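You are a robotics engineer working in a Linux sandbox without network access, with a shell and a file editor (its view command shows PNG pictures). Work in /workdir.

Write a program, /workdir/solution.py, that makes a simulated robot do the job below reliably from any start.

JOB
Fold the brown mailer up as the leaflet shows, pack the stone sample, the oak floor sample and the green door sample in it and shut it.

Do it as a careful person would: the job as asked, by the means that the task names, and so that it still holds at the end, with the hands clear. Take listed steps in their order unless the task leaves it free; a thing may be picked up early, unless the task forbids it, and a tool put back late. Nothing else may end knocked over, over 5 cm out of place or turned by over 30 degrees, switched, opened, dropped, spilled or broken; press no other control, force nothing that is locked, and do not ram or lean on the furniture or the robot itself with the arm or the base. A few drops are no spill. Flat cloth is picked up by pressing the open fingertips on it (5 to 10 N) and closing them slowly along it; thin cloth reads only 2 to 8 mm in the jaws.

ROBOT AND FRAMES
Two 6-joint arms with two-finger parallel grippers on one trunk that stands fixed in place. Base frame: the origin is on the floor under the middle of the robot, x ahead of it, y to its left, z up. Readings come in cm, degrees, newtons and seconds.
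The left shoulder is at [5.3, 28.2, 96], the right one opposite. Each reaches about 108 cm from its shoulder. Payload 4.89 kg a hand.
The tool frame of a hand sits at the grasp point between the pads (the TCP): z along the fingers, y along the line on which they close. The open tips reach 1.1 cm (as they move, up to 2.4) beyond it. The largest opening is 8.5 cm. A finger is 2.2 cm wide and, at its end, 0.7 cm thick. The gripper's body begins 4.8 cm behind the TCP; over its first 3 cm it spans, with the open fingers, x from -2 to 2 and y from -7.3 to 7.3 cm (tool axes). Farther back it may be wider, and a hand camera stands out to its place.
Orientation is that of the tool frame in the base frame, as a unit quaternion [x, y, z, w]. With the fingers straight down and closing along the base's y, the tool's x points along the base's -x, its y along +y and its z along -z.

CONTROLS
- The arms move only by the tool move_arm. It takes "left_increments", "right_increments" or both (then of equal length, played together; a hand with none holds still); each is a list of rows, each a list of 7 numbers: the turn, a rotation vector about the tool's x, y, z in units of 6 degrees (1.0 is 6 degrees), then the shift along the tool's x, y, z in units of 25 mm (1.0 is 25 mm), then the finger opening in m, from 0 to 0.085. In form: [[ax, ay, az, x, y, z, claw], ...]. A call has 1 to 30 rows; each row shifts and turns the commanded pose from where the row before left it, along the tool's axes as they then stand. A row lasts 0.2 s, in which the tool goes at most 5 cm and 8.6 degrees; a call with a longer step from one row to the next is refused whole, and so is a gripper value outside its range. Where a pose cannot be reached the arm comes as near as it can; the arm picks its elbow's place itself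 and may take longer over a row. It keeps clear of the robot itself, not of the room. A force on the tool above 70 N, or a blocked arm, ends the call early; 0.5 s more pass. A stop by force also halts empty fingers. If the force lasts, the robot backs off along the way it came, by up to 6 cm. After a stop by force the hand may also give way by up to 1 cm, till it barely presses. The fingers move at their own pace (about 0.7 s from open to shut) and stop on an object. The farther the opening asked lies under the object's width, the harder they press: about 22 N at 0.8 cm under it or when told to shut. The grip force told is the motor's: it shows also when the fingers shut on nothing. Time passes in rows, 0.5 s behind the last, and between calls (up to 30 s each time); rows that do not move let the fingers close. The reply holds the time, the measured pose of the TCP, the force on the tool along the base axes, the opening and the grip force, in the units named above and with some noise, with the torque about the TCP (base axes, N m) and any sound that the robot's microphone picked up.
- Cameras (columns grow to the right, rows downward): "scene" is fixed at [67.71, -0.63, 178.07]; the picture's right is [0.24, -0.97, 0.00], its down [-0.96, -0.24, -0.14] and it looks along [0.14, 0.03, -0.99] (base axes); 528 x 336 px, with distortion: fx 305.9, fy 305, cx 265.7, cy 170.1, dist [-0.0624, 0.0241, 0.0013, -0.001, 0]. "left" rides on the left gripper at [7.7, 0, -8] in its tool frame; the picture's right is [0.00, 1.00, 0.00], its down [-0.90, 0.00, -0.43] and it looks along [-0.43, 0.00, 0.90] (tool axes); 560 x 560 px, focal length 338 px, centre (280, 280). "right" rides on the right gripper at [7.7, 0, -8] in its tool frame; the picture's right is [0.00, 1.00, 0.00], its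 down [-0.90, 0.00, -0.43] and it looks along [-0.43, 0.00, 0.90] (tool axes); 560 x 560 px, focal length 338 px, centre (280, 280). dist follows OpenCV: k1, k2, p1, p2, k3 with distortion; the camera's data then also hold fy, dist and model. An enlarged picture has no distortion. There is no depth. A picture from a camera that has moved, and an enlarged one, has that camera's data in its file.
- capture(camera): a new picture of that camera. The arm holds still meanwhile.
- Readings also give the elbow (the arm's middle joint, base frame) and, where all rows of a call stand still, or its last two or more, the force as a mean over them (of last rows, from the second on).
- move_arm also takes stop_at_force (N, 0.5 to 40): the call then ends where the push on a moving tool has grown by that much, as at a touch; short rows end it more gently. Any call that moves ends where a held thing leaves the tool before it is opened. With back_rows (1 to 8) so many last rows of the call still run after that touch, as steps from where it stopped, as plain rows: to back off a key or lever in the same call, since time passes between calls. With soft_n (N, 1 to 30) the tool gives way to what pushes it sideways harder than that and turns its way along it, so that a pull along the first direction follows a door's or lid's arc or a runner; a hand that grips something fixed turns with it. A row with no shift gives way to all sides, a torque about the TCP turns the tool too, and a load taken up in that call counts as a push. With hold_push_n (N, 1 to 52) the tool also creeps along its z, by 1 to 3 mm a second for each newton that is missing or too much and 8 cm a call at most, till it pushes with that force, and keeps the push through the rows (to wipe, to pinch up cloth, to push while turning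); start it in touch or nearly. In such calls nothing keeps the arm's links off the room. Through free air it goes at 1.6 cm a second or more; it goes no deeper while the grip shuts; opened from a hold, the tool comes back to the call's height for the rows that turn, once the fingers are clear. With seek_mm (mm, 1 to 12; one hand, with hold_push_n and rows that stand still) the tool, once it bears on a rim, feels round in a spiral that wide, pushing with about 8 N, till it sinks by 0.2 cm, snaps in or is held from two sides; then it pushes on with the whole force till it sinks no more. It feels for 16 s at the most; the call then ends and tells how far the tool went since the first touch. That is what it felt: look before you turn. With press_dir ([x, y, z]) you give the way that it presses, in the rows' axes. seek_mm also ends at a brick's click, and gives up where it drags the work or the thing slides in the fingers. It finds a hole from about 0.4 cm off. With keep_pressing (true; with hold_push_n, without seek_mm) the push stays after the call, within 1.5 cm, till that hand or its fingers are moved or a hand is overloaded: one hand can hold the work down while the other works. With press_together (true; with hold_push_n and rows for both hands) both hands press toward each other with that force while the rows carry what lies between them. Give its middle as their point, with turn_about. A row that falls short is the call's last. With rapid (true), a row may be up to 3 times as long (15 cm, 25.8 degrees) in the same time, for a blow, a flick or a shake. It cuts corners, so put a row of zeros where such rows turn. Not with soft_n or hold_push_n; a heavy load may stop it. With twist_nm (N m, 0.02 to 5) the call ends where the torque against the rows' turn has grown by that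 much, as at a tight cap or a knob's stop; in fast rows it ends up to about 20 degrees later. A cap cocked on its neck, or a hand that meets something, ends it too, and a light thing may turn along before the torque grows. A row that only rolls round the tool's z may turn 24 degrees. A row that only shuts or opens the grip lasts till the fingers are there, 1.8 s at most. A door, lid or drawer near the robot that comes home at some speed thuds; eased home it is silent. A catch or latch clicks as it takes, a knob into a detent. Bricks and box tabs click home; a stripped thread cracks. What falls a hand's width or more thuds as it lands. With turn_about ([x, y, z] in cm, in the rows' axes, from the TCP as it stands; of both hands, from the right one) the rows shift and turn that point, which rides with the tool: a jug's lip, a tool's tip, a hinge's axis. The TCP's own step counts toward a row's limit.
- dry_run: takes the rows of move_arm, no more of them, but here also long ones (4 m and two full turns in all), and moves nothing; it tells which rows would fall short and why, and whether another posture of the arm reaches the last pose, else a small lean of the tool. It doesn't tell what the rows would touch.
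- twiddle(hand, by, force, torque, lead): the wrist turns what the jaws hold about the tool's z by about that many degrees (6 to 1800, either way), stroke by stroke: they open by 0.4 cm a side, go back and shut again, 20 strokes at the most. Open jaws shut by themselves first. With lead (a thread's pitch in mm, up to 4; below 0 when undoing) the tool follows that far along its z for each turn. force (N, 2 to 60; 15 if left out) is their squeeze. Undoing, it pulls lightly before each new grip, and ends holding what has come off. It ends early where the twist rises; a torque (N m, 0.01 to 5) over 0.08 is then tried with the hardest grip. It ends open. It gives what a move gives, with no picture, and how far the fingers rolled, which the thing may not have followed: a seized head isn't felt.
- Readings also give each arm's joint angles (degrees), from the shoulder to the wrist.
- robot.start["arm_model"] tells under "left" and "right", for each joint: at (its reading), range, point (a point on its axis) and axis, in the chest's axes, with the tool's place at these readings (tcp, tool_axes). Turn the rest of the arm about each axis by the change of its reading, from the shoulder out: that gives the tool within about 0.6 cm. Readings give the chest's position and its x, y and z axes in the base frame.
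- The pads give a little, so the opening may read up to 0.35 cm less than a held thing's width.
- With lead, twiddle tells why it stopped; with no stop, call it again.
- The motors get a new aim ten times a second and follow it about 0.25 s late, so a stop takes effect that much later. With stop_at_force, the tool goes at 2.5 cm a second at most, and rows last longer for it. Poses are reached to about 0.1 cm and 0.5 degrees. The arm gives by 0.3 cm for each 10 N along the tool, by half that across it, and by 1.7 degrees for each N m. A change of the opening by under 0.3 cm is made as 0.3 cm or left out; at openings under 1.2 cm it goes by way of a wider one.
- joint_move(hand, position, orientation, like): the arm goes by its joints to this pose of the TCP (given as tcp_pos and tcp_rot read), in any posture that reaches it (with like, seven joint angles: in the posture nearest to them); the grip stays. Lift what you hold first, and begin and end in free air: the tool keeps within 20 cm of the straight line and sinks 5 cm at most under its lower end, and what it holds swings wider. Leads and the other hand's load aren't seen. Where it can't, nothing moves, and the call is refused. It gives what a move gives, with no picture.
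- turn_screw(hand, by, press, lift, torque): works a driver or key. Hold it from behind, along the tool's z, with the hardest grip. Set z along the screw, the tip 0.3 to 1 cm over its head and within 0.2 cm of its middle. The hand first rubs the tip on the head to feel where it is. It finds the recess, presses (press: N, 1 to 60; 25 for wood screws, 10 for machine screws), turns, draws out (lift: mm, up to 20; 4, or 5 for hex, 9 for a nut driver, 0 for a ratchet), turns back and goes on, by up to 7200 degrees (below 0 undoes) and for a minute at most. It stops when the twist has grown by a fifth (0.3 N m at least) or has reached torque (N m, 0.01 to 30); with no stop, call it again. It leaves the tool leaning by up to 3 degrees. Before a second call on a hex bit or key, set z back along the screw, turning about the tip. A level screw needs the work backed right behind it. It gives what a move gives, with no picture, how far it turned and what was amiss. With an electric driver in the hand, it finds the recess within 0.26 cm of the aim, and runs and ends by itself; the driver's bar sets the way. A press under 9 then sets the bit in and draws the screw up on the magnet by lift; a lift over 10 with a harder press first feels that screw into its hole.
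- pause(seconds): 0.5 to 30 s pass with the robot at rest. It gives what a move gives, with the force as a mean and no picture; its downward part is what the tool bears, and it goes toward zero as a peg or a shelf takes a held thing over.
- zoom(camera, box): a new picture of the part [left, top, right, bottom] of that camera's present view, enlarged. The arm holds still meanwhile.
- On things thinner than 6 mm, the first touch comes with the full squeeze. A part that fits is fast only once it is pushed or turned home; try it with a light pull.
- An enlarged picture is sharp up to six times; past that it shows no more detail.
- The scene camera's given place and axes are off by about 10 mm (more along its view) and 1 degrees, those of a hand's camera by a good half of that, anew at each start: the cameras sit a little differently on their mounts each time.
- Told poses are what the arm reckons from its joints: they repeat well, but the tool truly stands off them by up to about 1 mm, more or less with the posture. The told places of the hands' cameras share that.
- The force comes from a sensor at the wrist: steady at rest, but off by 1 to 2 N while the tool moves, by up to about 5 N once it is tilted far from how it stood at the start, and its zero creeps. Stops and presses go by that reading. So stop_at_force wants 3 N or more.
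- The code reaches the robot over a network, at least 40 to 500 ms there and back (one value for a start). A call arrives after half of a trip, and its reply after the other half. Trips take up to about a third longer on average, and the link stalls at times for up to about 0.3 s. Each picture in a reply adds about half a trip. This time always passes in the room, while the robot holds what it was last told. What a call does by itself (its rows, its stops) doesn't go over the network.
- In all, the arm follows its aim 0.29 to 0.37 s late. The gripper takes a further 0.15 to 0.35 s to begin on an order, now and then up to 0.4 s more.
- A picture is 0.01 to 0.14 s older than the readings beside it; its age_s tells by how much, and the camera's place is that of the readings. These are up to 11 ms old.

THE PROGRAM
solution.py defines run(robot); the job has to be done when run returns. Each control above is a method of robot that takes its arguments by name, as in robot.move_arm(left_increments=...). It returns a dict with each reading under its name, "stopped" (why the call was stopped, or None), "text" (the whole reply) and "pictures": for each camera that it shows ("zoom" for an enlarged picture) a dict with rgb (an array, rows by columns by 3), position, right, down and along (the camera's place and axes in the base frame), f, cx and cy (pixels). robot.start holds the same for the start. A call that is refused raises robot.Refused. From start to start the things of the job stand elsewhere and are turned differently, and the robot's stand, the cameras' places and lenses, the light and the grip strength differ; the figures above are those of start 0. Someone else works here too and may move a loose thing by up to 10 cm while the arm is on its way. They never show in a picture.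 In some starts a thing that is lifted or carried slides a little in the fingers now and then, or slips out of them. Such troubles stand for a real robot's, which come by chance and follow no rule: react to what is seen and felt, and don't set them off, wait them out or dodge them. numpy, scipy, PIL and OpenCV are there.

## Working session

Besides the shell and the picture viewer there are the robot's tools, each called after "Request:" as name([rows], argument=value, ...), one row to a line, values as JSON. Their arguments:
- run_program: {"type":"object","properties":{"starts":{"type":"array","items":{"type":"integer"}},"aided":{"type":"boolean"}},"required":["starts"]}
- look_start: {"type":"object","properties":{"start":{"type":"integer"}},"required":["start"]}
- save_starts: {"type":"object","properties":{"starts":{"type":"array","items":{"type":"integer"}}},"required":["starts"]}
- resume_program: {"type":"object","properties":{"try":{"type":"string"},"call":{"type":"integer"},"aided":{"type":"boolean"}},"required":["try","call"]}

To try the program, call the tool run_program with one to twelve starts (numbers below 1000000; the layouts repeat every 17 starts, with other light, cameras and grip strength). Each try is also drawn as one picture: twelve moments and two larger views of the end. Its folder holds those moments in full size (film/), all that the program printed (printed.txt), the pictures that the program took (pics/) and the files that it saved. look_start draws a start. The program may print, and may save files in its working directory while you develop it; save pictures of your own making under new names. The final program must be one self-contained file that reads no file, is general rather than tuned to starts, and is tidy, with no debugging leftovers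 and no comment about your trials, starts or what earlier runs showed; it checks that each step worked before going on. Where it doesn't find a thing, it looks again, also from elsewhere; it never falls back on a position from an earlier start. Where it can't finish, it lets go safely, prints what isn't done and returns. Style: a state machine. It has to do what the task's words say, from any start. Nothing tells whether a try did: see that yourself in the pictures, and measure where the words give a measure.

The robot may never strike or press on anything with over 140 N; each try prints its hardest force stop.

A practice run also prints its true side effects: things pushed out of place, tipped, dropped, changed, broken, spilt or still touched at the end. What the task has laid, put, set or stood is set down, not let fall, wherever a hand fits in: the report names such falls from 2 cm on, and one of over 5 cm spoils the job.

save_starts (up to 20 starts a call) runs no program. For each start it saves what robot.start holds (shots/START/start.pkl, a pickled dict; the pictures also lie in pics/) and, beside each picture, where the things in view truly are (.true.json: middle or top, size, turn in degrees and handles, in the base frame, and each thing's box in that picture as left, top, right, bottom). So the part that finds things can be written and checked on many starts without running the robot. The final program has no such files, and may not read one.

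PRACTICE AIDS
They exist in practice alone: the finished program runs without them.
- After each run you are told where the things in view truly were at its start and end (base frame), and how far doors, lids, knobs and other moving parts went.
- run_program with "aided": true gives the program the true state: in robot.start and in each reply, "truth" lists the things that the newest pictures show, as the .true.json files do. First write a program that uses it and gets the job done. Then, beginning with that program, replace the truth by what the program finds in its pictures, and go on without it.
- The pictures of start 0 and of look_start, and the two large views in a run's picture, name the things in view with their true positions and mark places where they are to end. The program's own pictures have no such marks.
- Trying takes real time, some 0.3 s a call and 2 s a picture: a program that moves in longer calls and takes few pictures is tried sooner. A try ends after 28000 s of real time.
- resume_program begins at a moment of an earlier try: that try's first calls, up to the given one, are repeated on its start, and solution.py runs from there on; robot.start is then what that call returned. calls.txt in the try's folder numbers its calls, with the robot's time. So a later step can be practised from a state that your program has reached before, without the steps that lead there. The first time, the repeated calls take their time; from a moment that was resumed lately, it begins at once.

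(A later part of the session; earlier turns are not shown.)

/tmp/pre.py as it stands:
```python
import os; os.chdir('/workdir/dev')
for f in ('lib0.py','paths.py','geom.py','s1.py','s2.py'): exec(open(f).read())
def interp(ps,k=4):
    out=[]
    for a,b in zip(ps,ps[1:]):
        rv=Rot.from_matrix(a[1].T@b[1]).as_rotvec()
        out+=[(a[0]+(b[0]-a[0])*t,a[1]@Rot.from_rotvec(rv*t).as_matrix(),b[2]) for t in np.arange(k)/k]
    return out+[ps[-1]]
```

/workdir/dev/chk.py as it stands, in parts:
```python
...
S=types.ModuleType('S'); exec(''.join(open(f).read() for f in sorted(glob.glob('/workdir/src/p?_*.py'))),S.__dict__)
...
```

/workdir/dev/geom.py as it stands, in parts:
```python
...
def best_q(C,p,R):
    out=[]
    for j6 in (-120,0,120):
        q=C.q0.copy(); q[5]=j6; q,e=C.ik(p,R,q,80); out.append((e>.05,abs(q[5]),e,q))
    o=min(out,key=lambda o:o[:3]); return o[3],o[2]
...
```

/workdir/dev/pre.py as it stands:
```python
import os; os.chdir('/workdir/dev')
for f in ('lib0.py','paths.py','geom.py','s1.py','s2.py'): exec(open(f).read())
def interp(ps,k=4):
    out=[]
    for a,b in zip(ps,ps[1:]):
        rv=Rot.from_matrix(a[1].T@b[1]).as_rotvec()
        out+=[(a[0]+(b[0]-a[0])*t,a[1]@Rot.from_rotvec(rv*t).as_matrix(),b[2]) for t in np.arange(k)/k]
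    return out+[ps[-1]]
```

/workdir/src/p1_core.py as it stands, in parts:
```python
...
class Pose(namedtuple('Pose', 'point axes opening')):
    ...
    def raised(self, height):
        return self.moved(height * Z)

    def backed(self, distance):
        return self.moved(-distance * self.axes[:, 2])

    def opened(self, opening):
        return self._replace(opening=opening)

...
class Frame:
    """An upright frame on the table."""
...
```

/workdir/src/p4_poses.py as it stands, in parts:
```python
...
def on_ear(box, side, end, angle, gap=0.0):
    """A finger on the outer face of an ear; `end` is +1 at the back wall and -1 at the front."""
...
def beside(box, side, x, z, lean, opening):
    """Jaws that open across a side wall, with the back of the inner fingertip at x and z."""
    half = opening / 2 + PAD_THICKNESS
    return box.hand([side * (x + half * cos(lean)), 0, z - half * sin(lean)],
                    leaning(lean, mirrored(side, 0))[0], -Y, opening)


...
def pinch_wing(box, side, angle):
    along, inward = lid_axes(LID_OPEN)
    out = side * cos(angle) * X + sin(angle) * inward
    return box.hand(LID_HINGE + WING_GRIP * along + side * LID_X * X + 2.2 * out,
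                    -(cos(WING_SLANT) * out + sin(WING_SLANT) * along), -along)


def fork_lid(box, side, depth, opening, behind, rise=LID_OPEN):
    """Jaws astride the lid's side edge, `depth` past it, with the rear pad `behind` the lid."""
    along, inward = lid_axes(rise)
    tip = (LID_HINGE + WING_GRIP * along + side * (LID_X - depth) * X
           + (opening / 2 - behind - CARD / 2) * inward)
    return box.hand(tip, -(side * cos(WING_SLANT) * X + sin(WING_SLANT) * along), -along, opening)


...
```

```bash
cd /workdir; cat dev/chk.py; sed -n 1,200p dev/geom.py; dev/lg 045_start11 108 135; sed -n 128,134p runs/045_start11/calls.txt | cut -c1-300
```

```text
import types,glob
S=types.ModuleType('S'); exec(''.join(open(f).read() for f in sorted(glob.glob('/workdir/src/p?_*.py'))),S.__dict__)
exec(open('/workdir/dev/pre.py').read())
def boxes(c,yaw=-90): return Box(c,yaw),S.Frame([*c,74],yaw)
import cv2,pickle
def _mir(p): return [(-x,y) for x,y in p]
PAN={}
def _add(n,parent,pt,ax,poly): PAN[n]=(parent,np.array([*pt,.15]),np.array([*ax,0.]),np.array(poly,float))
_add('base',None,(0,0),(1,0),[(-9.8,-6.15),(9.8,-6.15),(9.8,6.15),(-9.8,6.15)])
_add('front','base',(0,-6.15),(-1,0),[(-9.5,-6.15),(9.5,-6.15),(9.5,-12.4),(-9.5,-12.4)])
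_add('back','base',(0,6.15),(1,0),[(-9.5,6.15),(9.5,6.15),(9.5,12.46),(-9.5,12.46)])
_add('lid','back',(0,12.46),(1,0),[(-8.72,12.46),(8.72,12.46),(8.72,24.43),(-8.72,24.43)])
_add('tuck','lid',(0,24.43),(1,0),[(-8.2,24.43),(8.2,24.43),(8.2,28.3),(7.6,29.6),(6.4,30.1),(-6.4,30.1),(-7.6,29.6),(-8.2,28.3)])
for s in (1,-1):
    m=(lambda p:p) if s>0 else _mir
    ear=[(9.5,6.35),(14.7,6.35),(15.1,6.75),(15.1,10.6),(13.1,11.9),(9.5,12.2)]
    _add(f'bear{s}','back',(9.5*s,0),(0,-s),m(ear))
    _add(f'fear{s}','front',(9.5*s,0),(0,-s),m([(x,-y) for x,y in ear]))
    _add(f'outer{s}','base',(9.82*s,0),(0,-s),m([(9.82,-6.2),(16.13,-6.2),(16.13,6.2),(9.82,6.2)]))
    _add(f'top{s}',f'outer{s}',(16.13*s,0),(0,-s),m([(16.13,-6.2),(16.8,-6.2),(16.8,6.2),(16.13,6.2)]))
    _add(f'inner{s}',f'top{s}',(16.8*s,0),(0,-s),m([(16.8,-5.85),(22.8,-5.55),(22.8,5.55),(16.8,5.85)]))
    _add(f'wing{s}','lid',(8.72*s,0),(0,-s),m([(8.72,12.7),(10,12.95),(11.3,13.85),(12.7,15.45),(13.97,17.95),(13.97,21.75),(8.72,23.55)]))
def panel_frames(ang):
    T={}
    for n,(par,pt,ax,poly) in PAN.items():
        R,t=T[par] if par else (np.eye(3),np.zeros(3))
        Q=rodr(ax,np.radians(ang.get(n,0))); T[n]=(R@Q,R@(pt-Q@pt)+t)
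    return T
def _box(x,y,z,d=.45):
    g=[np.linspace(a,b,max(2,int((b-a)/d)+2)) for a,b in (x,y,z)]
    P=np.stack(np.meshgrid(*g),-1).reshape(-1,3)
    return P[(np.isin(P[:,0],x))|(np.isin(P[:,1],y))|(np.isin(P[:,2],z))]
def _link(a,b,r,hx):
    a=np.array(a);b=np.array(b);n=int(np.linalg.norm(b-a)/.5)+2
    return np.array([[x,*(a+(b-a)*t+r*np.array([np.cos(u),np.sin(u)]))] for t in np.linspace(0,1,n) for u in np.arange(8)*np.pi/4 for x in (-hx,0,hx)])
def _cyl(a,b,r):
    a=np.array(a,float);b=np.array(b,float);z=unit(b-a);R=frame(z,[1,.3,.1] if abs(z[0])<.8 else [0,1,0])
    return np.array([a+(b-a)*t+R@[r*np.cos(u),r*np.sin(u),0] for t in np.linspace(0,1,int(np.linalg.norm(b-a)/1.2)+2) for u in np.arange(18)*np.pi/9])
_G={}
def gripper(w):
    w=round(w*5)/5
    if w not in _G:
        y=w/2+.75; z=6.09+np.sqrt(5.75**2-(y-1.32)**2); q=np.arcsin((3.7)/5.75)-np.arcsin((y-1.32)/5.75)
        dr=(3.06+3.15*np.cos(q)+.41*np.sin(q),5.49+3.15*np.sin(q)-.41*np.cos(q))
        pad=_box((-1.1,1.1),(w/2,w/2+.75),(z+.7,z+4.45))
        lk=np.vstack([_link((y+.2,z+1.2),(y+1.8,z-.65),.55,1.35),_link((y+1.8,z-.65),dr,.55,1.35),_link(dr,(3.06,5.49),.55,1.35),_link((1.32,6.09),(y,z),.55,1.95)])
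        body=np.vstack([_box((-2,2),(-3.7,3.7),(4.2,7.6),.8),_cyl([0,0,-14],[0,0,4.2],3.8),_box((-5.3,-3),(-1.5,1.5),(2.2,5.8),.8)])
        cam=np.vstack([_box((6.2,9.7),(-1.6,1.6),(2.6,5.9),.8),_cyl([3.7,0,2],[7,0,4],.5)])
        o=np.array([0,0,13.95]); f=np.array([1,-1,1])
        _G[w]={'pad':np.vstack([pad,pad*f])-o,'link':np.vstack([lk,lk*f])-o,'body':body-o,'cam':cam-o}
    return _G[w]
def arm_points(C,pose,q):
    p,R,w=pose; d={k:v@R.T+p for k,v in gripper(w).items()}
    _,_,P,Ax=C.fk(q); wc=p-24.2*R[:,2]; u=unit(P[4]-wc); v=unit(P[3]-P[4])
    d['wrist']=np.vstack([_cyl(wc-4.5*u,P[4]+5*u,4.3),_cyl(P[4],P[3]+5*v,4.5),_cyl(P[2],P[3],4.5)])
    return d
def poly_dist(P,poly):
    a=poly;b=np.roll(poly,-1,0);e=b-a
    t=np.clip(((P[:,None,:2]-a)*e).sum(-1)/(e*e).sum(-1),0,1)
    d=np.linalg.norm(P[:,None,:2]-a-t[...,None]*e,axis=-1).min(1)
    cr=e[:,0]*(P[:,None,1]-a[:,1])-e[:,1]*(P[:,None,0]-a[:,0])
    d[(cr>=0).all(1)|(cr<=0).all(1)]=0
    return np.hypot(d,P[:,2]-.15)-.15
from scipy.spatial import cKDTree
_st=pickle.load(open('/workdir/shots/0/start.pkl','rb')); CH={h:Chain(_st,h) for h in H}
def best_q(C,p,R):
    out=[]
    for j6 in (-120,0,120):
        q=C.q0.copy(); q[5]=j6; q,e=C.ik(p,R,q,80); out.append((e>.05,abs(q[5]),e,q))
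    o=min(out,key=lambda o:o[:3]); return o[3],o[2]
def check(name,B,edge,seq,lim=1.0,draw=None):
    """seq: list of (angles, {hand: pose})"""
    worst={};qs={};Q={h:[] for h in H};ims=[]
    def put(k,d,i):
        if d<lim and d<worst.get(k,(9,))[0]: worst[k]=(round(float(d),2),i)
    for i,(ang,poses) in enumerate(seq):
        T=panel_frames(ang);pts={}
        for h,pose in poses.items():
            qs[h],e=CH[h].ik(*pose[:2],qs[h],60) if h in qs else best_q(CH[h],*pose[:2])
            Q[h].append(qs[h])
            if e>.05: put(h+' UNREACH',-e,i)
            P=CH[h].fk(qs[h])[2]; put(h+' BODY',min(max(P[4][0]-27,84-P[4][2]),155-qs[h][2]),i)
            pts[h]={k:(v-B.o)@B.R for k,v in arm_points(CH[h],pose,qs[h]).items()}
            for k,P in pts[h].items():
                Wd=P@B.R.T+B.o; dt=np.hypot(np.maximum(edge-Wd[:,0],0),np.maximum(np.maximum(P[:,2],-4-P[:,2]),0))+np.where(Wd[:,0]>edge,np.minimum(P[:,2],0),0)
                if k!='pad': put(f'{h[0]}.{k}-table',dt.min(),i)
                for n,(R,t) in T.items():
                    L=(P-t)@R; m=np.abs(L[:,2])<lim+.4
                    if m.any(): put(f'{h[0]}.{k}-{n}',poly_dist(L[m],PAN[n][3]).min(),i)
        if len(pts)==2:
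            for k,P in pts['left'].items():
                tr=cKDTree(P)
                for k2,P2 in pts['right'].items(): put(f'L.{k}-R.{k2}',tr.query(P2)[0].min()-1,i)
        if draw and i in draw:
            row=[]
            for u,v in (([1,0,0],[0,1,0]),([1,0,0],[0,0,1]),([0,1,0],[0,0,1])):
                im=np.full((300,420,3),255,np.uint8); f=lambda P:np.c_[210+8*P@u,(170 if v[1] else 260)-8*P@v].astype(int)
                for h in pts:
                    for P in pts[h].values():
                        a=f(P);a=a[(a>=0).all(1)&(a<[420,300]).all(1)];im[a[:,1],a[:,0]]=(200,0,0) if h=='left' else (0,140,0)
                for n,(R,t) in T.items(): cv2.polylines(im,[f(np.c_[PAN[n][3],np.full(len(PAN[n][3]),.15)]@R.T+t)],True,(0,0,200))
                row.append(im)
            ims.append(np.hstack(row))
    print(name,worst)
    for h in H:
        if Q[h]: a=np.array(Q[h]); print('    ',h,'elbow>=%.0f J4 %.0f..%.0f J5 %.0f..%.0f J6 %.0f..%.0f'%(a[:,2].min(),a[:,3].min(),a[:,3].max(),a[:,4].min(),a[:,4].max(),a[:,5].min(),a[:,5].max()))
    if ims: cv2.imwrite('/tmp/a.png',np.vstack(ims))
#112 158s front_wal:1157 l[10.1 -14 0.9]F[-2 -2 3]w4.0 box[0.2 0.1]0   
#113 161s front_wal:1159 l[8 -9 -0.1]F[-3 -2 3]w4.0    
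#114 162s front_wal:1160 l[7.9 -8.8 0.9]F[-2 -2 4]w0.28  bawa=90 frwa=9  
#115 164s front_wal:1161    
LOOK front_wall 1 [72.6 1.1] -179.1 err [0.3 0.2] -0.1 n 217
#118 168s front_wal:1164 l[7.9 -6.2 3.3]F[0 -1 1]w0.31  bawa=86 frwa=87  
#119 172s carry:1175 l[4.9 5.9 3]F[0 0 -1]w0.28 box[-1.4 -1.8]89 frwa=89  
#120 175s front_wal:1166 l[7.9 -5.1 3]F[0 1 0]w0.28 box[0.1 0.1]0 frwa=108  
#121 179s front_wal:1168 l[11.3 -11.4 10.2]F[-1 0 -2]w4.0  frwa=58  
STATE ears #121
#122 184s rest:892 l[-27.8 -8.9 36.2]F[0 0 1]w0.0    
LOOK ears 2 [74.1 3] -89.7 err [0.1 0.1] 0.3 n 451
#126 187s take_fron:1187 l[-5.9 -10.2 6.7]F[-1 0 -1]w5.01 box[0.1 -0.1]-0   
#127 189s take_fron:1188 l[-6 -7.8 2.8]F[-1 0 0]w5.01    
#128 191s take_fron:1189 l[-6 -7.6 2.5]F[-1 0 0]w0.28 box[0.1 0.1]-0   
#129 193s take_fron:1191 l[-6.1 -6.2 3.1]F[0 1 1]w0.28 box[0.1 0]1 bawa=84 frwa=88  
LOOK ears 1 [74.2 3] -89.5 err [0.1 0.1] 0.5 n 348
#132 196s ears:1209 r[20 14.4 13.7]F[2 2 2]w0.0 box[0 0]-0   
TROUBLE a hand fell short (right)
#133 198s let_go:859 l[-6.1 -6.2 3.1]F[1 0 0]w2.8 box[0.2 1.6]-2 frwa=60  
#134 201s let_go:862 l[-6.1 -6.1 25.7]F[0 0 0]w2.8  frwa=58  
#135 202s let_go:862 r[20.6 14.5 14.4]F[2 2 2]w0.0    
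128 191.1 s move_arm
129 193.1 s move_arm
130 193.1 s capture
131 193.2 s capture
132 196.3 s move_arm
133 198.3 s move_arm
134 201.0 s move_arm
```

```bash
cd /workdir; cat > /tmp/r1.py <<'E'
exec(open('/workdir/dev/chk.py').read())
def maxx(hand,f,y=3):
    lo,hi=60,95
    for _ in range(7):
        x=(lo+hi)/2; F=S.Frame([x,y,74],-90); p=f(F)
        q,e=best_q(CH[hand],p[0],p[1])
        if e<.05 and q[2]>12: lo=x
        else: hi=x
    return round(lo,1)
for side,h in ((1,'right'),(-1,'left')):
    print(h)
    for n,f in dict(
      e14=lambda F:S.on_ear(F,side,1,-50,2.2).backed(14),
      e6=lambda F:S.on_ear(F,side,1,-50,2.2).backed(6),
      e0=lambda F:S.on_ear(F,side,1,-50,2.2),
      e00=lambda F:S.on_ear(F,side,1,-50),
      e23=lambda F:S.on_ear(F,side,1,-23),
      e4=lambda F:S.on_ear(F,side,1,4),
      wing=lambda F:S.pinch_wing(F,side,0).opened(8.5).backed(9).raised(4),
      wing0=lambda F:S.pinch_wing(F,side,0),
      fork=lambda F:S.fork_lid(F,side,-5.5,4.1,.6),
      flap=lambda F:S.beside(F,side,26,3.5,40,0).raised(12),
      ).items(): print('  ',n,maxx(h,f))
E
python3 /tmp/r1.py; grep -n "class Chain" -A32 dev/*.py | head -60
```

```text
right
   e14 71.2
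   e6 73.9
   e0 75.6
   e00 77.2
   e23 83.2
   e4 89.0
   wing 82.1
   wing0 84.6
   fork 86.0
   flap 94.7
left
   e14 71.2
   e6 74.5
   e0 76.4
   e00 78.0
   e23 83.8
   e4 89.5
   wing 81.3
   wing0 84.6
   fork 85.7
   flap 94.7
dev/lib0.py:83:class Chain:
dev/lib0.py-84-    J=[0,1,3,4,5,6]
dev/lib0.py-85-    def __init__(s,start,h):
dev/lib0.py-86-        m=start['arm_model'][h]; c=np.array(start['chest position'])
dev/lib0.py-87-        s.q0=np.array(m['at'])[s.J]; s.lim=np.array(m['range'])[s.J]
dev/lib0.py-88-        s.pt=np.array(m['point'])[s.J]+c; s.ax=np.array([unit(a) for a in np.array(m['axis'])[s.J]])
dev/lib0.py-89-        s.p0=np.array(m['tcp'])+c; s.R0=Rot.from_matrix(np.array(m['tool_axes']).T).as_matrix()
dev/lib0.py-90-    def fk(s,q):
dev/lib0.py-91-        R=np.eye(3); t=np.zeros(3); P=[]; Ax=[]
dev/lib0.py-92-        for i in range(6):
dev/lib0.py-93-            P.append(R@s.pt[i]+t); Ax.append(R@s.ax[i])
dev/lib0.py-94-            Q=rodr(s.ax[i],np.radians(q[i]-s.q0[i])); t=R@(s.pt[i]-Q@s.pt[i])+t; R=R@Q
dev/lib0.py-95-        return R@s.p0+t,R@s.R0,np.array(P),np.array(Ax)
dev/lib0.py-96-    def ik(s,p,R,q,n=40):
dev/lib0.py-97-        q=np.array(q,float)
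dev/lib0.py-98-        for _ in range(n):
dev/lib0.py-99-            pp,RR,P,Ax=s.fk(q)
dev/lib0.py-100-            e=np.r_[p-pp,20*Rot.from_matrix(R@RR.T).as_rotvec()]
dev/lib0.py-101-            if np.abs(e).max()<.01: break
dev/lib0.py-102-            Jm=np.vstack([np.cross(Ax,pp-P).T,20*Ax.T])
dev/lib0.py-103-            d=np.degrees(np.linalg.solve(Jm.T@Jm+.5*np.eye(6),Jm.T@e))
dev/lib0.py-104-            q=np.clip(q+d*min(1,20/np.abs(d).max()),s.lim[:,0],s.lim[:,1])
dev/lib0.py-105-        return q,np.abs(e).max()
dev/lib0.py-106-
dev/lib0.py-107-def press(A,h,pose,N=30,d=None,rows=3):
dev/lib0.py-108-    pose=(*A.cmd[h],None); A.go(**{h:[pose]*rows},free=False,hold_push_n=N,keep_pressing=True,press_dir=(pose[1].T@(-Z if d is None else d)).tolist())
dev/lib0.py-109-def up(pose,d,w=None): return (pose[0]+d*Z,pose[1],pose[2] if w is None else w)
dev/lib0.py-110-def here(A,h,w=None): return (*A.pose(h),w)
dev/lib0.py-111-
dev/lib0.py-112-def back_off(A,h,d):
dev/lib0.py-113-    A.go(**{h:[(A.cmd[h][0]+d,A.cmd[h][1],None)]},free=False); A.cmd[h]=A.pose(h)
dev/lib0.py-114-
dev/lib0.py-115-def short(A,r):
```

```bash
cd /workdir; dev/lg 045_start0 338 358; echo; dev/lg 045_start8 12 30; echo;  dev/lg 045_start2 306 322; grep -hE "(sto|oak|gre)@" runs/045_start*/log.txt | grep -v -E "pack:|set_down|clear_tab|pick:" | cut -c1-150
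```

```text
#338 626s set_down:984 l[0 0.3 5.7]F[0 -1 0]w5.0  gre@[69.2, 2.7, 80.1]0  
#339 629s set_down:985 l[0 0.3 4.1]F[0 0 2]w5.0  gre@[69.2, 2.7, 78.5]0 STOP:the force 
#340 631s set_down:988 l[0 0.3 4.4]F[0 0 0]w6.6    
#341 632s set_down:990 l[0 0.3 14.3]F[0 0 0]w6.6    
#342 634s pack:1330 l[-18 -5 18]F[0 0 0]w5.0    
STATE shut #342
#343 637s rest:892 l[-28.2 -9.1 36.1]F[0 1 0]w0.0    
LOOK shut 2 [69.2 2.7] -89.8 err [0.1 -0.2] 0.2 n 645 Rbaea=83/90
#347 642s shut:1356 l[-12 8.5 13.9]F[-1 1 0]w8.52 r[12.2 8.6 14]F[-1 2 3]w8.52    
#348 644s shut:1358 l[-11 8.5 13.5]F[-1 1 -1]w0.28 r[11 8.4 13.5]F[-1 2 3]w0.28    
LOOK shut 0 [68.2 2.7] -89.7 err [-0.9 -0.2] 0.3 n 166
TROUBLE the mailer has moved
#350 647s let_go:859 l[-11.1 9.4 13.5]F[-1 2 -1]w2.8 box[-0.2 0.9]-0   
#351 650s let_go:862 l[-19.3 10.6 27.1]F[-1 1 -1]w2.8    
#352 652s let_go:859 r[11 9.4 13.5]F[-1 2 3]w2.8    
#353 654s let_go:862 r[19.2 10.5 27.1]F[-1 3 2]w2.8    
#354 657s rest:892 l[-28.3 -8.1 36]F[0 1 0]w0.0 r[33.5 -8.3 36]F[-1 1 2]w0.0    
STATE shut #354
LOOK shut 2 [69.2 2.8] -89.7 err [0 -0.1] 0.3 n 661 Rbaea=83/90
#358 662s shut:1356 l[-12.1 8.6 14]F[-2 2 -1]w8.52 r[12.1 8.7 14.1]F[-2 3 2]w8.52 box[-0.1 0]-0   

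#13 14s rest:892 l[34.6 -5.9 36.1]F[0 -1 2]w0.0 r[-4.9 41.6 36]F[0 0 0]w0.0 box[-0.1 0]-0   
LOOK clear_table 2 [82.8 4.3] 140.4 err [-0.1 0.1] 0.4 n 545
SAMPLES scene gre [94.1 37.8] err [-0.3 0] 3 oak [78.5 -30.3] err [0.1 0.3] -0 sto [75.3 36.4] err [-0.1 0] 0
SAMPLES scene gre [94.2 37.7] err [-0.2 -0.1] 0 oak [78.5 -30.3] err [0.1 0.3] -0 sto [75.3 36.4] err [-0.1 0] 0
#20 18s pick:948 r[-18.7 29.4 11.9]F[0 0 0]w8.52    
SAMPLES right oak [78.7 -30.7] err [0.3 -0.1] -0
#22 20s pick:951 r[-19.1 29.6 4.2]F[0 -1 0]w7.84  oak@[80.6, -35.9, 74.8]-2  
#23 22s pick:952 r[-19.1 29.6 1.4]F[0 0 4]w7.88    
#24 28s pick:953 r[-19.1 29.6 0.4]F[1 -1 7]w2.2  oak@[80.8, -32.7, 74.8]-3  
TROUBLE the oak floor sample was missed
#25 30s let_go:859 r[-19.1 29.5 0.8]F[1 -1 3]w4.97  oak@[80.7, -34.5, 74.8]-3  
#26 33s let_go:862 r[-19 29.7 25.9]F[0 0 -1]w4.72    
#27 36s rest:892 r[-4.9 41.7 36]F[0 1 0]w0.0    
STATE clear_table #27
LOOK clear_table 2 [82.8 4.2] 140.3 err [-0.1 0] 0.3 n 545
SAMPLES scene gre [94.1 37.7] err [-0.3 -0.1] 0 oak [80.9 -34.3] err [0.2 0.3] 3 sto [75.3 36.4] err [-0.1 0] 0
STATE align #31
LOOK align 2 [82.8 4.2] 140.4 err [-0.1 0] 0.4 n 542

#306 485s pack:1330 r[18 -5 18]F[0 1 0]w5.0    
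STATE pack #306
#307 488s rest:892 r[33.5 -13.2 36.1]F[-1 0 -1]w0.0    
LOOK pack 2 [67.8 2.9] -88.9 err [0.1 0.1] 0.1 n 781 Rbaea=83/90
SAMPLES scene gre [72.5 34.8] err [-0.1 -0.1] 1
#313 492s pick:948 l[-31.9 5.4 12]F[-1 0 0]w8.51    
SAMPLES left gre [72.8 34.7] err [0.2 -0.2] 0
#315 493s pick:951 l[-31.7 5.6 4.1]F[-1 1 0]w7.84  gre@[66.8, 36.1, 74.8]-5  
#316 495s pick:952 l[-31.7 5.7 1.2]F[0 0 0]w7.84  gre@[63.3, 36.9, 74.8]-6  
#317 497s pick:953 l[-31.7 5.7 0.2]F[0 1 0]w0.0    
TROUBLE the green door sample was missed
#318 500s let_go:862 l[-31.7 5.6 25.8]F[0 0 -1]w0.0    
#319 503s rest:892 l[-28.4 -12.1 35.9]F[1 0 -1]w0.0    
STATE pack #319
LOOK pack 2 [67.7 2.9] -88.8 err [0 0.1] 0.2 n 762 Rbaea=83/90
SAMPLES scene
#364 679s fold_wing:1346 l[-8.7 7.2 13.9]F[-3 2 -1]w4.0  Lliwi=101 oak@[69.5, 2.6, 76.9]180  
#365 681s fold_wing:1347 l[-5.7 7.9 13.6]F[-2 1 0]w1.64  Lliwi=159 oak@[69.4, 2.5, 76.9]-180  
#380 722s shut:1372 l[-5.7 -0.7 9.1]F[-1 7 2]w0.76 r[-2 -5.7 7]F[3 -4 0]w0.0 box[-0.1 0.8]5 gre@[69.8, 2.7, 78.5]5 li=66 oak@[70.0, 2.6, 76.9]-175 sto
#350 607s fold_wing:1340 l[-7.7 6.7 14.1]F[-1 -2 0]w0.26  Lliwi=120 sto@[67.2, 2.7, 75.2]-180  
#359 634s fold_wing:1343 r[14.2 7.2 14]F[2 1 0]w3.99  gre@[67.1, 2.7, 78.5]-180 Rliwi=63  
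#361 638s fold_wing:1347 r[5.8 7.9 13.6]F[4 0 0]w1.65  gre@[67.1, 2.8, 78.5]180 Rliwi=156  
#366 650s shut:1367 l[-5.7 0.8 11.8]F[0 3 2]w0.79  bawa=91 gre@[66.9, 2.8, 78.5]-180 li=41  
#368 656s shut:1372 l[-5.7 0.4 10.9]F[-3 9 -4]w0.79 r[-2 -5.1 9.3]F[2 -9 5]w0.0 box[-0.2 0.5]3 gre@[67.4, 2.9, 78.5]-178 li=50 tufl=116  
#369 658s shut:1372 l[-5.7 -0.7 9.2]F[0 7 4]w0.79 r[-2 -5.6 7]F[1 -3 -1]w0.0 box[-0.3 0.6]5 li=65 oak@[67.3, 2.9, 77.0]4 sto@[67.6, 3.0, 75.3]-175  
#369 760s shut:1372 l[-5.6 0.3 10.9]F[-1 2 -1]w0.76 r[-2 -5 9.3]F[-1 -6 4]w0.0 box[0.1 0.5]1 gre@[67.7, 3.1, 78.5]3 li=50 tufl=113  
#288 477s draw_near:977 l[-29.2 17.6 2.2]F[0 0 6]w0.0  gre@[85.8, 32.1, 74.8]-62  
#312 514s shut:1358 l[-10.9 8.4 13.3]F[1 -2 1]w0.28 r[10.9 8.5 13.5]F[-1 1 1]w0.32  sto@[68.9, 2.8, 75.2]-180  
#316 526s fold_wing:1343 l[-14.2 7.2 13.9]F[1 -3 1]w4.0  Lliwi=62 sto@[69.0, 2.8, 75.2]180  
#318 530s fold_wing:1347 l[-5.7 7.8 13.6]F[-1 -3 2]w1.4  Lliwi=162 sto@[68.8, 2.7, 75.2]-179  
#328 555s shut:1365 r[12.7 7.2 13.9]F[-2 1 1]w4.07  Rliwi=98 sto@[68.7, 2.8, 75.2]180  
#330 561s shut:1367 l[-5.7 0.7 11.8]F[-1 -6 3]w0.76 box[-0.1 -0.1]1 bawa=91 li=41 sto@[68.7, 2.8, 75.2]-179  
#333 568s shut:1372 l[-5.7 -0.8 9.2]F[0 -1 3]w0.76 r[-2 -5.8 7]F[2 -3 -2]w0.0 box[-0.3 0.6]6 gre@[69.6, 2.9, 78.5]5 li=65 oak@[69.6, 2.9, 76.9]5 sto@[
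#316 545s fold_wing:1343 l[-14.1 7.3 13.9]F[1 0 -3]w4.0 box[-0.1 0.1]-1 Lliwi=64 oak@[69.6, 3.1, 76.9]180 sto@[69.6, 3.1, 75.2]180  
#318 550s fold_wing:1347 l[-5.7 7.9 13.6]F[1 -1 -4]w1.64  Lliwi=158 oak@[69.5, 3.0, 76.9]-180 sto@[69.5, 3.0, 75.2]-180  
#332 588s shut:1372 l[-5.7 0.4 10.8]F[2 4 -2]w0.76 r[-2 -4.9 9.3]F[1 -4 2]w0.0 box[0 0.5]2 gre@[69.9, 3.0, 78.5]-177 li=51 tufl=116  
#333 589s shut:1372 l[-5.8 -0.7 9]F[0 4 2]w0.76 r[-2 -5.6 6.9]F[2 -3 -2]w0.0 box[-0.2 0.8]5 li=67 oak@[70.0, 3.2, 76.9]-174 sto@[70.0, 3.2, 75.2]-174 
#25 30s let_go:859 r[-19.1 29.5 0.8]F[1 -1 3]w4.97  oak@[80.7, -34.5, 74.8]-3  
```

```bash
cd /workdir; grep -h click runs/04[1-5]_start*/log.txt | cut -c1-130; echo; grep -h "set_down.*STOP" runs/045_start*/log.txt | awk '{print $4,$5,$6}' | sed 's/F.*//' | awk '{printf "%s ", $3}'; echo; dev/lg 045_start3 19 24;  dev/lg 045_start7 200 211; grep -h "LOOK" runs/045_start*/log.txt | awk '{e=$8; gsub(/\[/,"",e); f=$9; gsub(/\]/,"",f); d=sqrt(e*e+f*f); a=$10<0?-$10:$10; k=$2" "$3; if(d>D[k])D[k]=d; if(a>A[k])A[k]=a; if(!(k in N)||$12<N[k])N[k]=$12} END{for(k in D)print k,D[k],A[k],N[k]}' | sort
```

```text
#188 328s side_wall:1279 r[9.3 0 6.4]F[1 -7 25]w0.0  Rinwa=86 Rwato=94  click, click
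#218 378s side_wall:1279 l[-9.4 0 6.4]F[0 -7 27]w0.0  Linwa=88 Lwato=92  click, click
#245 464s side_wall:1293 r[9.4 0 6.5]F[1 -6 26]w0.0  Rinwa=92 Rwato=88  click, click
#275 522s side_wall:1293 l[-9.4 0 6.5]F[0 -6 25]w0.0 box[-0.4 0]-0 Linwa=86 Lwato=94  click, click
#245 437s side_wall:1293 r[9.4 0 6.6]F[2 -9 26]w0.0  Rinwa=89 Rwato=91  click, click
#275 488s side_wall:1293 l[-9.4 0 6.5]F[0 -6 25]w0.0  Linwa=86 Lwato=94  click, click
#229 372s side_wall:1293 r[9.4 0 6.5]F[0 -5 26]w0.0  Rinwa=89 Rwato=90  click, click
#259 418s side_wall:1293 l[-9.4 0 6.5]F[-1 -6 24]w0.0 box[0 0.1]-1 Linwa=88 Lwato=91  click, click
#246 508s side_wall:1293 r[9.4 -0.1 6.3]F[2 -8 26]w0.0  Rinwa=87 Rwato=93  click, click
#276 567s side_wall:1293 l[-9.4 0 6.4]F[0 -8 26]w0.0  Linwa=89 Lwato=90  click, click
#201 344s side_wall:1293 r[9.3 0 6.5]F[-1 -6 27]w0.0  Rinwa=90 Rwato=90  click, click
#231 392s side_wall:1293 l[-9.4 0 6.5]F[-1 -5 26]w0.0  Linwa=86 Lwato=94  click, click
#208 369s side_wall:1292 r[9.4 0 7.3]F[1 1 0]w0.0    click, click
#239 421s side_wall:1293 l[-9.3 0 6.7]F[0 -7 26]w0.0  Linwa=88 Lwato=92  click, click
#195 334s side_wall:1293 r[9.3 -0.1 6.4]F[1 -8 26]w0.0  Rinwa=88 Rwato=91  click, click
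#225 381s side_wall:1293 l[-9.4 0 6.3]F[0 -6 26]w0.0  Linwa=86 Lwato=95  click, click

0.5] 0.4] 0.4] 0.8] 2.5] 4.1] 0.5] 0.5] 0.5] 0.8] 2.6] 4.2] 0.5] 0.4] 0.7] 2.6] 4.2] 0.5] 0.4] 0.8] 2.6] 4.2] 0.7] 2.5] 4.1] 0.5] 0.7] 2.5] 4.2] 0.7] 2.6] 4.2] 
#19 26s pick:948 l[2.3 38.3 11.9]F[0 0 0]w8.51 box[-0.2 -0.1]0   
SAMPLES left sto [64.4 20] err [0 -0.1] -2
#21 28s pick:951 l[2.2 38.1 4.2]F[0 0 0]w7.84    
#22 30s pick:952 l[2.2 38.1 1.2]F[0 0 1]w7.84    
#23 33s pick:953 l[2.2 38.1 0.5]F[1 0 3]w5.04    
#24 34s pick:957 l[2.2 38.1 3.1]F[0 0 -2]w5.04  sto@[64.3, 20.1, 77.5]91  
#200 355s roll_flat:1252 r[13.2 0 11.2]F[2 0 0]w5.04  Rouwa=87  
#201 358s roll_flat:1253 r[8.4 0 7.1]F[0 -1 2]w5.08  Rinwa=12 Rouwa=90 Rwato=73  
#202 360s pinch_wal:1268 r[8.3 0 3.3]F[0 0 1]w5.08  Rinwa=33 Rwato=99  
#203 361s pinch_wal:1269 r[8.5 0 1.5]F[0 0 2]w3.48 box[0 0.1]-0 Rfrea=94 Rinwa=55  
#204 362s pinch_wal:1271 r[8.9 -0.1 1.5]F[-6 -1 1]w2.64 box[0.2 0]-0 Rfrea=90 Rinwa=64 Rwato=98  
#205 364s pinch_wal:1272 r[9.6 0 1.6]F[1 0 -1]w0.92 box[0 0.1]-0 Rinwa=109 Rwato=71  
#206 366s pinch_wal:1276 r[9.5 0 9.4]F[1 0 -1]w4.0 box[-0.1 0.1]1 Rinwa=100 Rwato=80  
#207 368s side_wall:1291 r[9.5 0 9.3]F[1 0 -1]w0.0    
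#208 369s side_wall:1292 r[9.4 0 7.3]F[1 1 0]w0.0    click, click
#209 371s side_wall:1293 r[9.3 0 6.5]F[0 -6 27]w0.0  Rinwa=87 Rwato=93  
#210 373s side_wall:1294 r[9.4 0 11.2]F[1 0 -1]w0.0    
#211 374s side_wall:1295 r[20 -3.9 18.1]F[1 -1 0]w0.0    
align 2 0.282843 0.8 349
back_wall 1 0.360555 0.9 221
back_wall 2 0.282843 0.8 293
clear_table 2 0.223607 0.5 495
ears 1 0.141421 0.6 255
ears 2 0.223607 0.6 432
front_wall 1 0.360555 0.6 183
front_wall 2 0.223607 0.5 294
pack 1 0.2 0.4 245
pack 2 0.223607 0.3 572
shut 0 0.921954 0.7 155
shut 2 0.223607 0.6 597
side_wall 1 0.223607 0.9 269
side_wall 2 0.223607 0.5 437
```

```bash
cd /workdir; ls runs | tail -22 | tr '\n' ' '; grep -E "gre@" runs/041_start1/log.txt | cut -c1-150; grep -l "left the" runs/*/log.txt runs/*/printed.txt 2>/dev/null; grep -h "left the" runs/*/log.txt | head -5 | cut -c1-200; for r in runs/041_start*; do echo $r $(grep -h "set_down.*STOP" $r/log.txt | awk '{print $6}' | sed 's/F.*//' | tr '\n' ' '); done; ls runs/045_start2/pics | head -5; cat runs/045_start2/calls.txt | sed -n 1,3p
```

```text
037_start14 039_start0 039_start14 040_start14 040_start3 041_start0 041_start1 041_start10 041_start11 041_start3 041_start4 042_start10 043_start10 044_start10 045_start0 045_start1 045_start11 045_start2 045_start3 045_start4 045_start7 045_start8 #61 83s pick:951 l[-27.2 -13.6 3.2]F[0 0 -2]w5.02  gre@[74.0, 27.3, 77.5]-114  
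#62 86s clear_tab:1053 l[-34.7 -7.6 3.2]F[0 0 -1]w5.02  gre@[82.4, 31.9, 77.5]-180  
#63 87s set_down:976 l[-34.7 -7.6 2]F[0 0 -1]w5.02  gre@[82.4, 32.0, 76.4]-180  
#64 89s set_down:977 l[-34.7 -7.6 1.4]F[1 1 0]w5.02  gre@[82.4, 32.0, 74.8]180 stopped in row 5 (left hand): the force on the tool changed by as much 
runs/044_start10/log.txt
runs/016_start14/printed.txt
runs/027_start14/printed.txt
runs/044_start10/printed.txt
#202 355s pinch_wal:1269 r[8.8 0 2.7]F[1 -1 3]w5.21 box[0 0.1]1 Rbaea=93 Rfrea=96 Rinwa=47 Rouwa=58 Rwato=69 STOP:the held thing left the tool; the commanded pose is now the measured o 
TROUBLE stopped in row 4 (right hand): the held thing left the tool
#220 389s pinch_wal:1269 r[8.4 0.1 2.9]F[0 0 4]w5.21  Rbaea=106 Rfrea=105 Rinwa=50 Rouwa=60 Rwato=66 STOP:the held thing left the tool; the commanded pose is now the measured o 
TROUBLE stopped in row 3 (right hand): the held thing left the tool
#262 471s pinch_wal:1269 r[8.7 0 2.7]F[1 0 4]w5.07  Rbaea=88 Rfrea=93 Rinwa=45 Rouwa=58 Rwato=70 STOP:the held thing left the tool; the commanded pose is now the measured o 
runs/041_start0
runs/041_start1
runs/041_start10
runs/041_start11
runs/041_start3
runs/041_start4
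000_left.json
000_left.png
000_right.json
000_right.png
000_scene.json
1 1.1 s move_arm
2 1.2 s capture
3 5.2 s move_arm
```

```bash
cd /workdir; cat > /tmp/v.py <<'E'
import pickle,cv2,numpy as np,sys
ims=[]
for run in ('045_start2','045_start7'):
    d=pickle.load(open(f'runs/{run}/shots.pkl','rb'))
    sh=[s for s in d['shots'] if s['state'] in('pack','shut')]
    print([(s['call'],s['camera']) for s in sh])
    # first look of third pack (stone+oak inside)
    looks=[i for i,s in enumerate(sh) if 'look' in s and len(s['look'][3])==2]
    i=looks[2]
    row=[]
    for s in sh[i-2:i+1]:
        im=cv2.imdecode(s['picture']['rgb'],1)[...,::-1]
        if s['camera']=='scene': im=cv2.resize(im[120:300,150:330],(420,420))
        else: im=cv2.resize(im[60:400,110:450],(420,420))
        row.append(im)
    ims.append(np.hstack(row))
cv2.imwrite('/tmp/a.png',np.vstack(ims))
E
python3 /tmp/v.py
```

```text
[(268, 'scene'), (269, 'left'), (270, 'right'), (271, 'scene'), (274, 'left'), (280, 'scene'), (281, 'right'), (288, 'scene'), (289, 'left'), (290, 'right'), (291, 'scene'), (294, 'right'), (300, 'scene'), (301, 'left'), (308, 'scene'), (309, 'left'), (310, 'right'), (311, 'scene'), (314, 'left'), (320, 'scene'), (321, 'left'), (322, 'right'), (323, 'scene'), (325, 'left'), (329, 'left'), (335, 'scene'), (336, 'right'), (343, 'scene'), (344, 'left'), (345, 'right'), (348, 'scene'), (376, 'scene'), (377, 'left'), (378, 'right')]
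[(248, 'scene'), (249, 'left'), (250, 'right'), (251, 'scene'), (254, 'left'), (260, 'scene'), (261, 'right'), (268, 'scene'), (269, 'left'), (270, 'right'), (271, 'scene'), (274, 'right'), (280, 'scene'), (281, 'left'), (288, 'scene'), (289, 'left'), (290, 'right'), (291, 'scene'), (294, 'left'), (300, 'scene'), (301, 'right'), (308, 'scene'), (309, 'left'), (310, 'right'), (313, 'scene'), (341, 'scene'), (342, 'left'), (343, 'right')]
```

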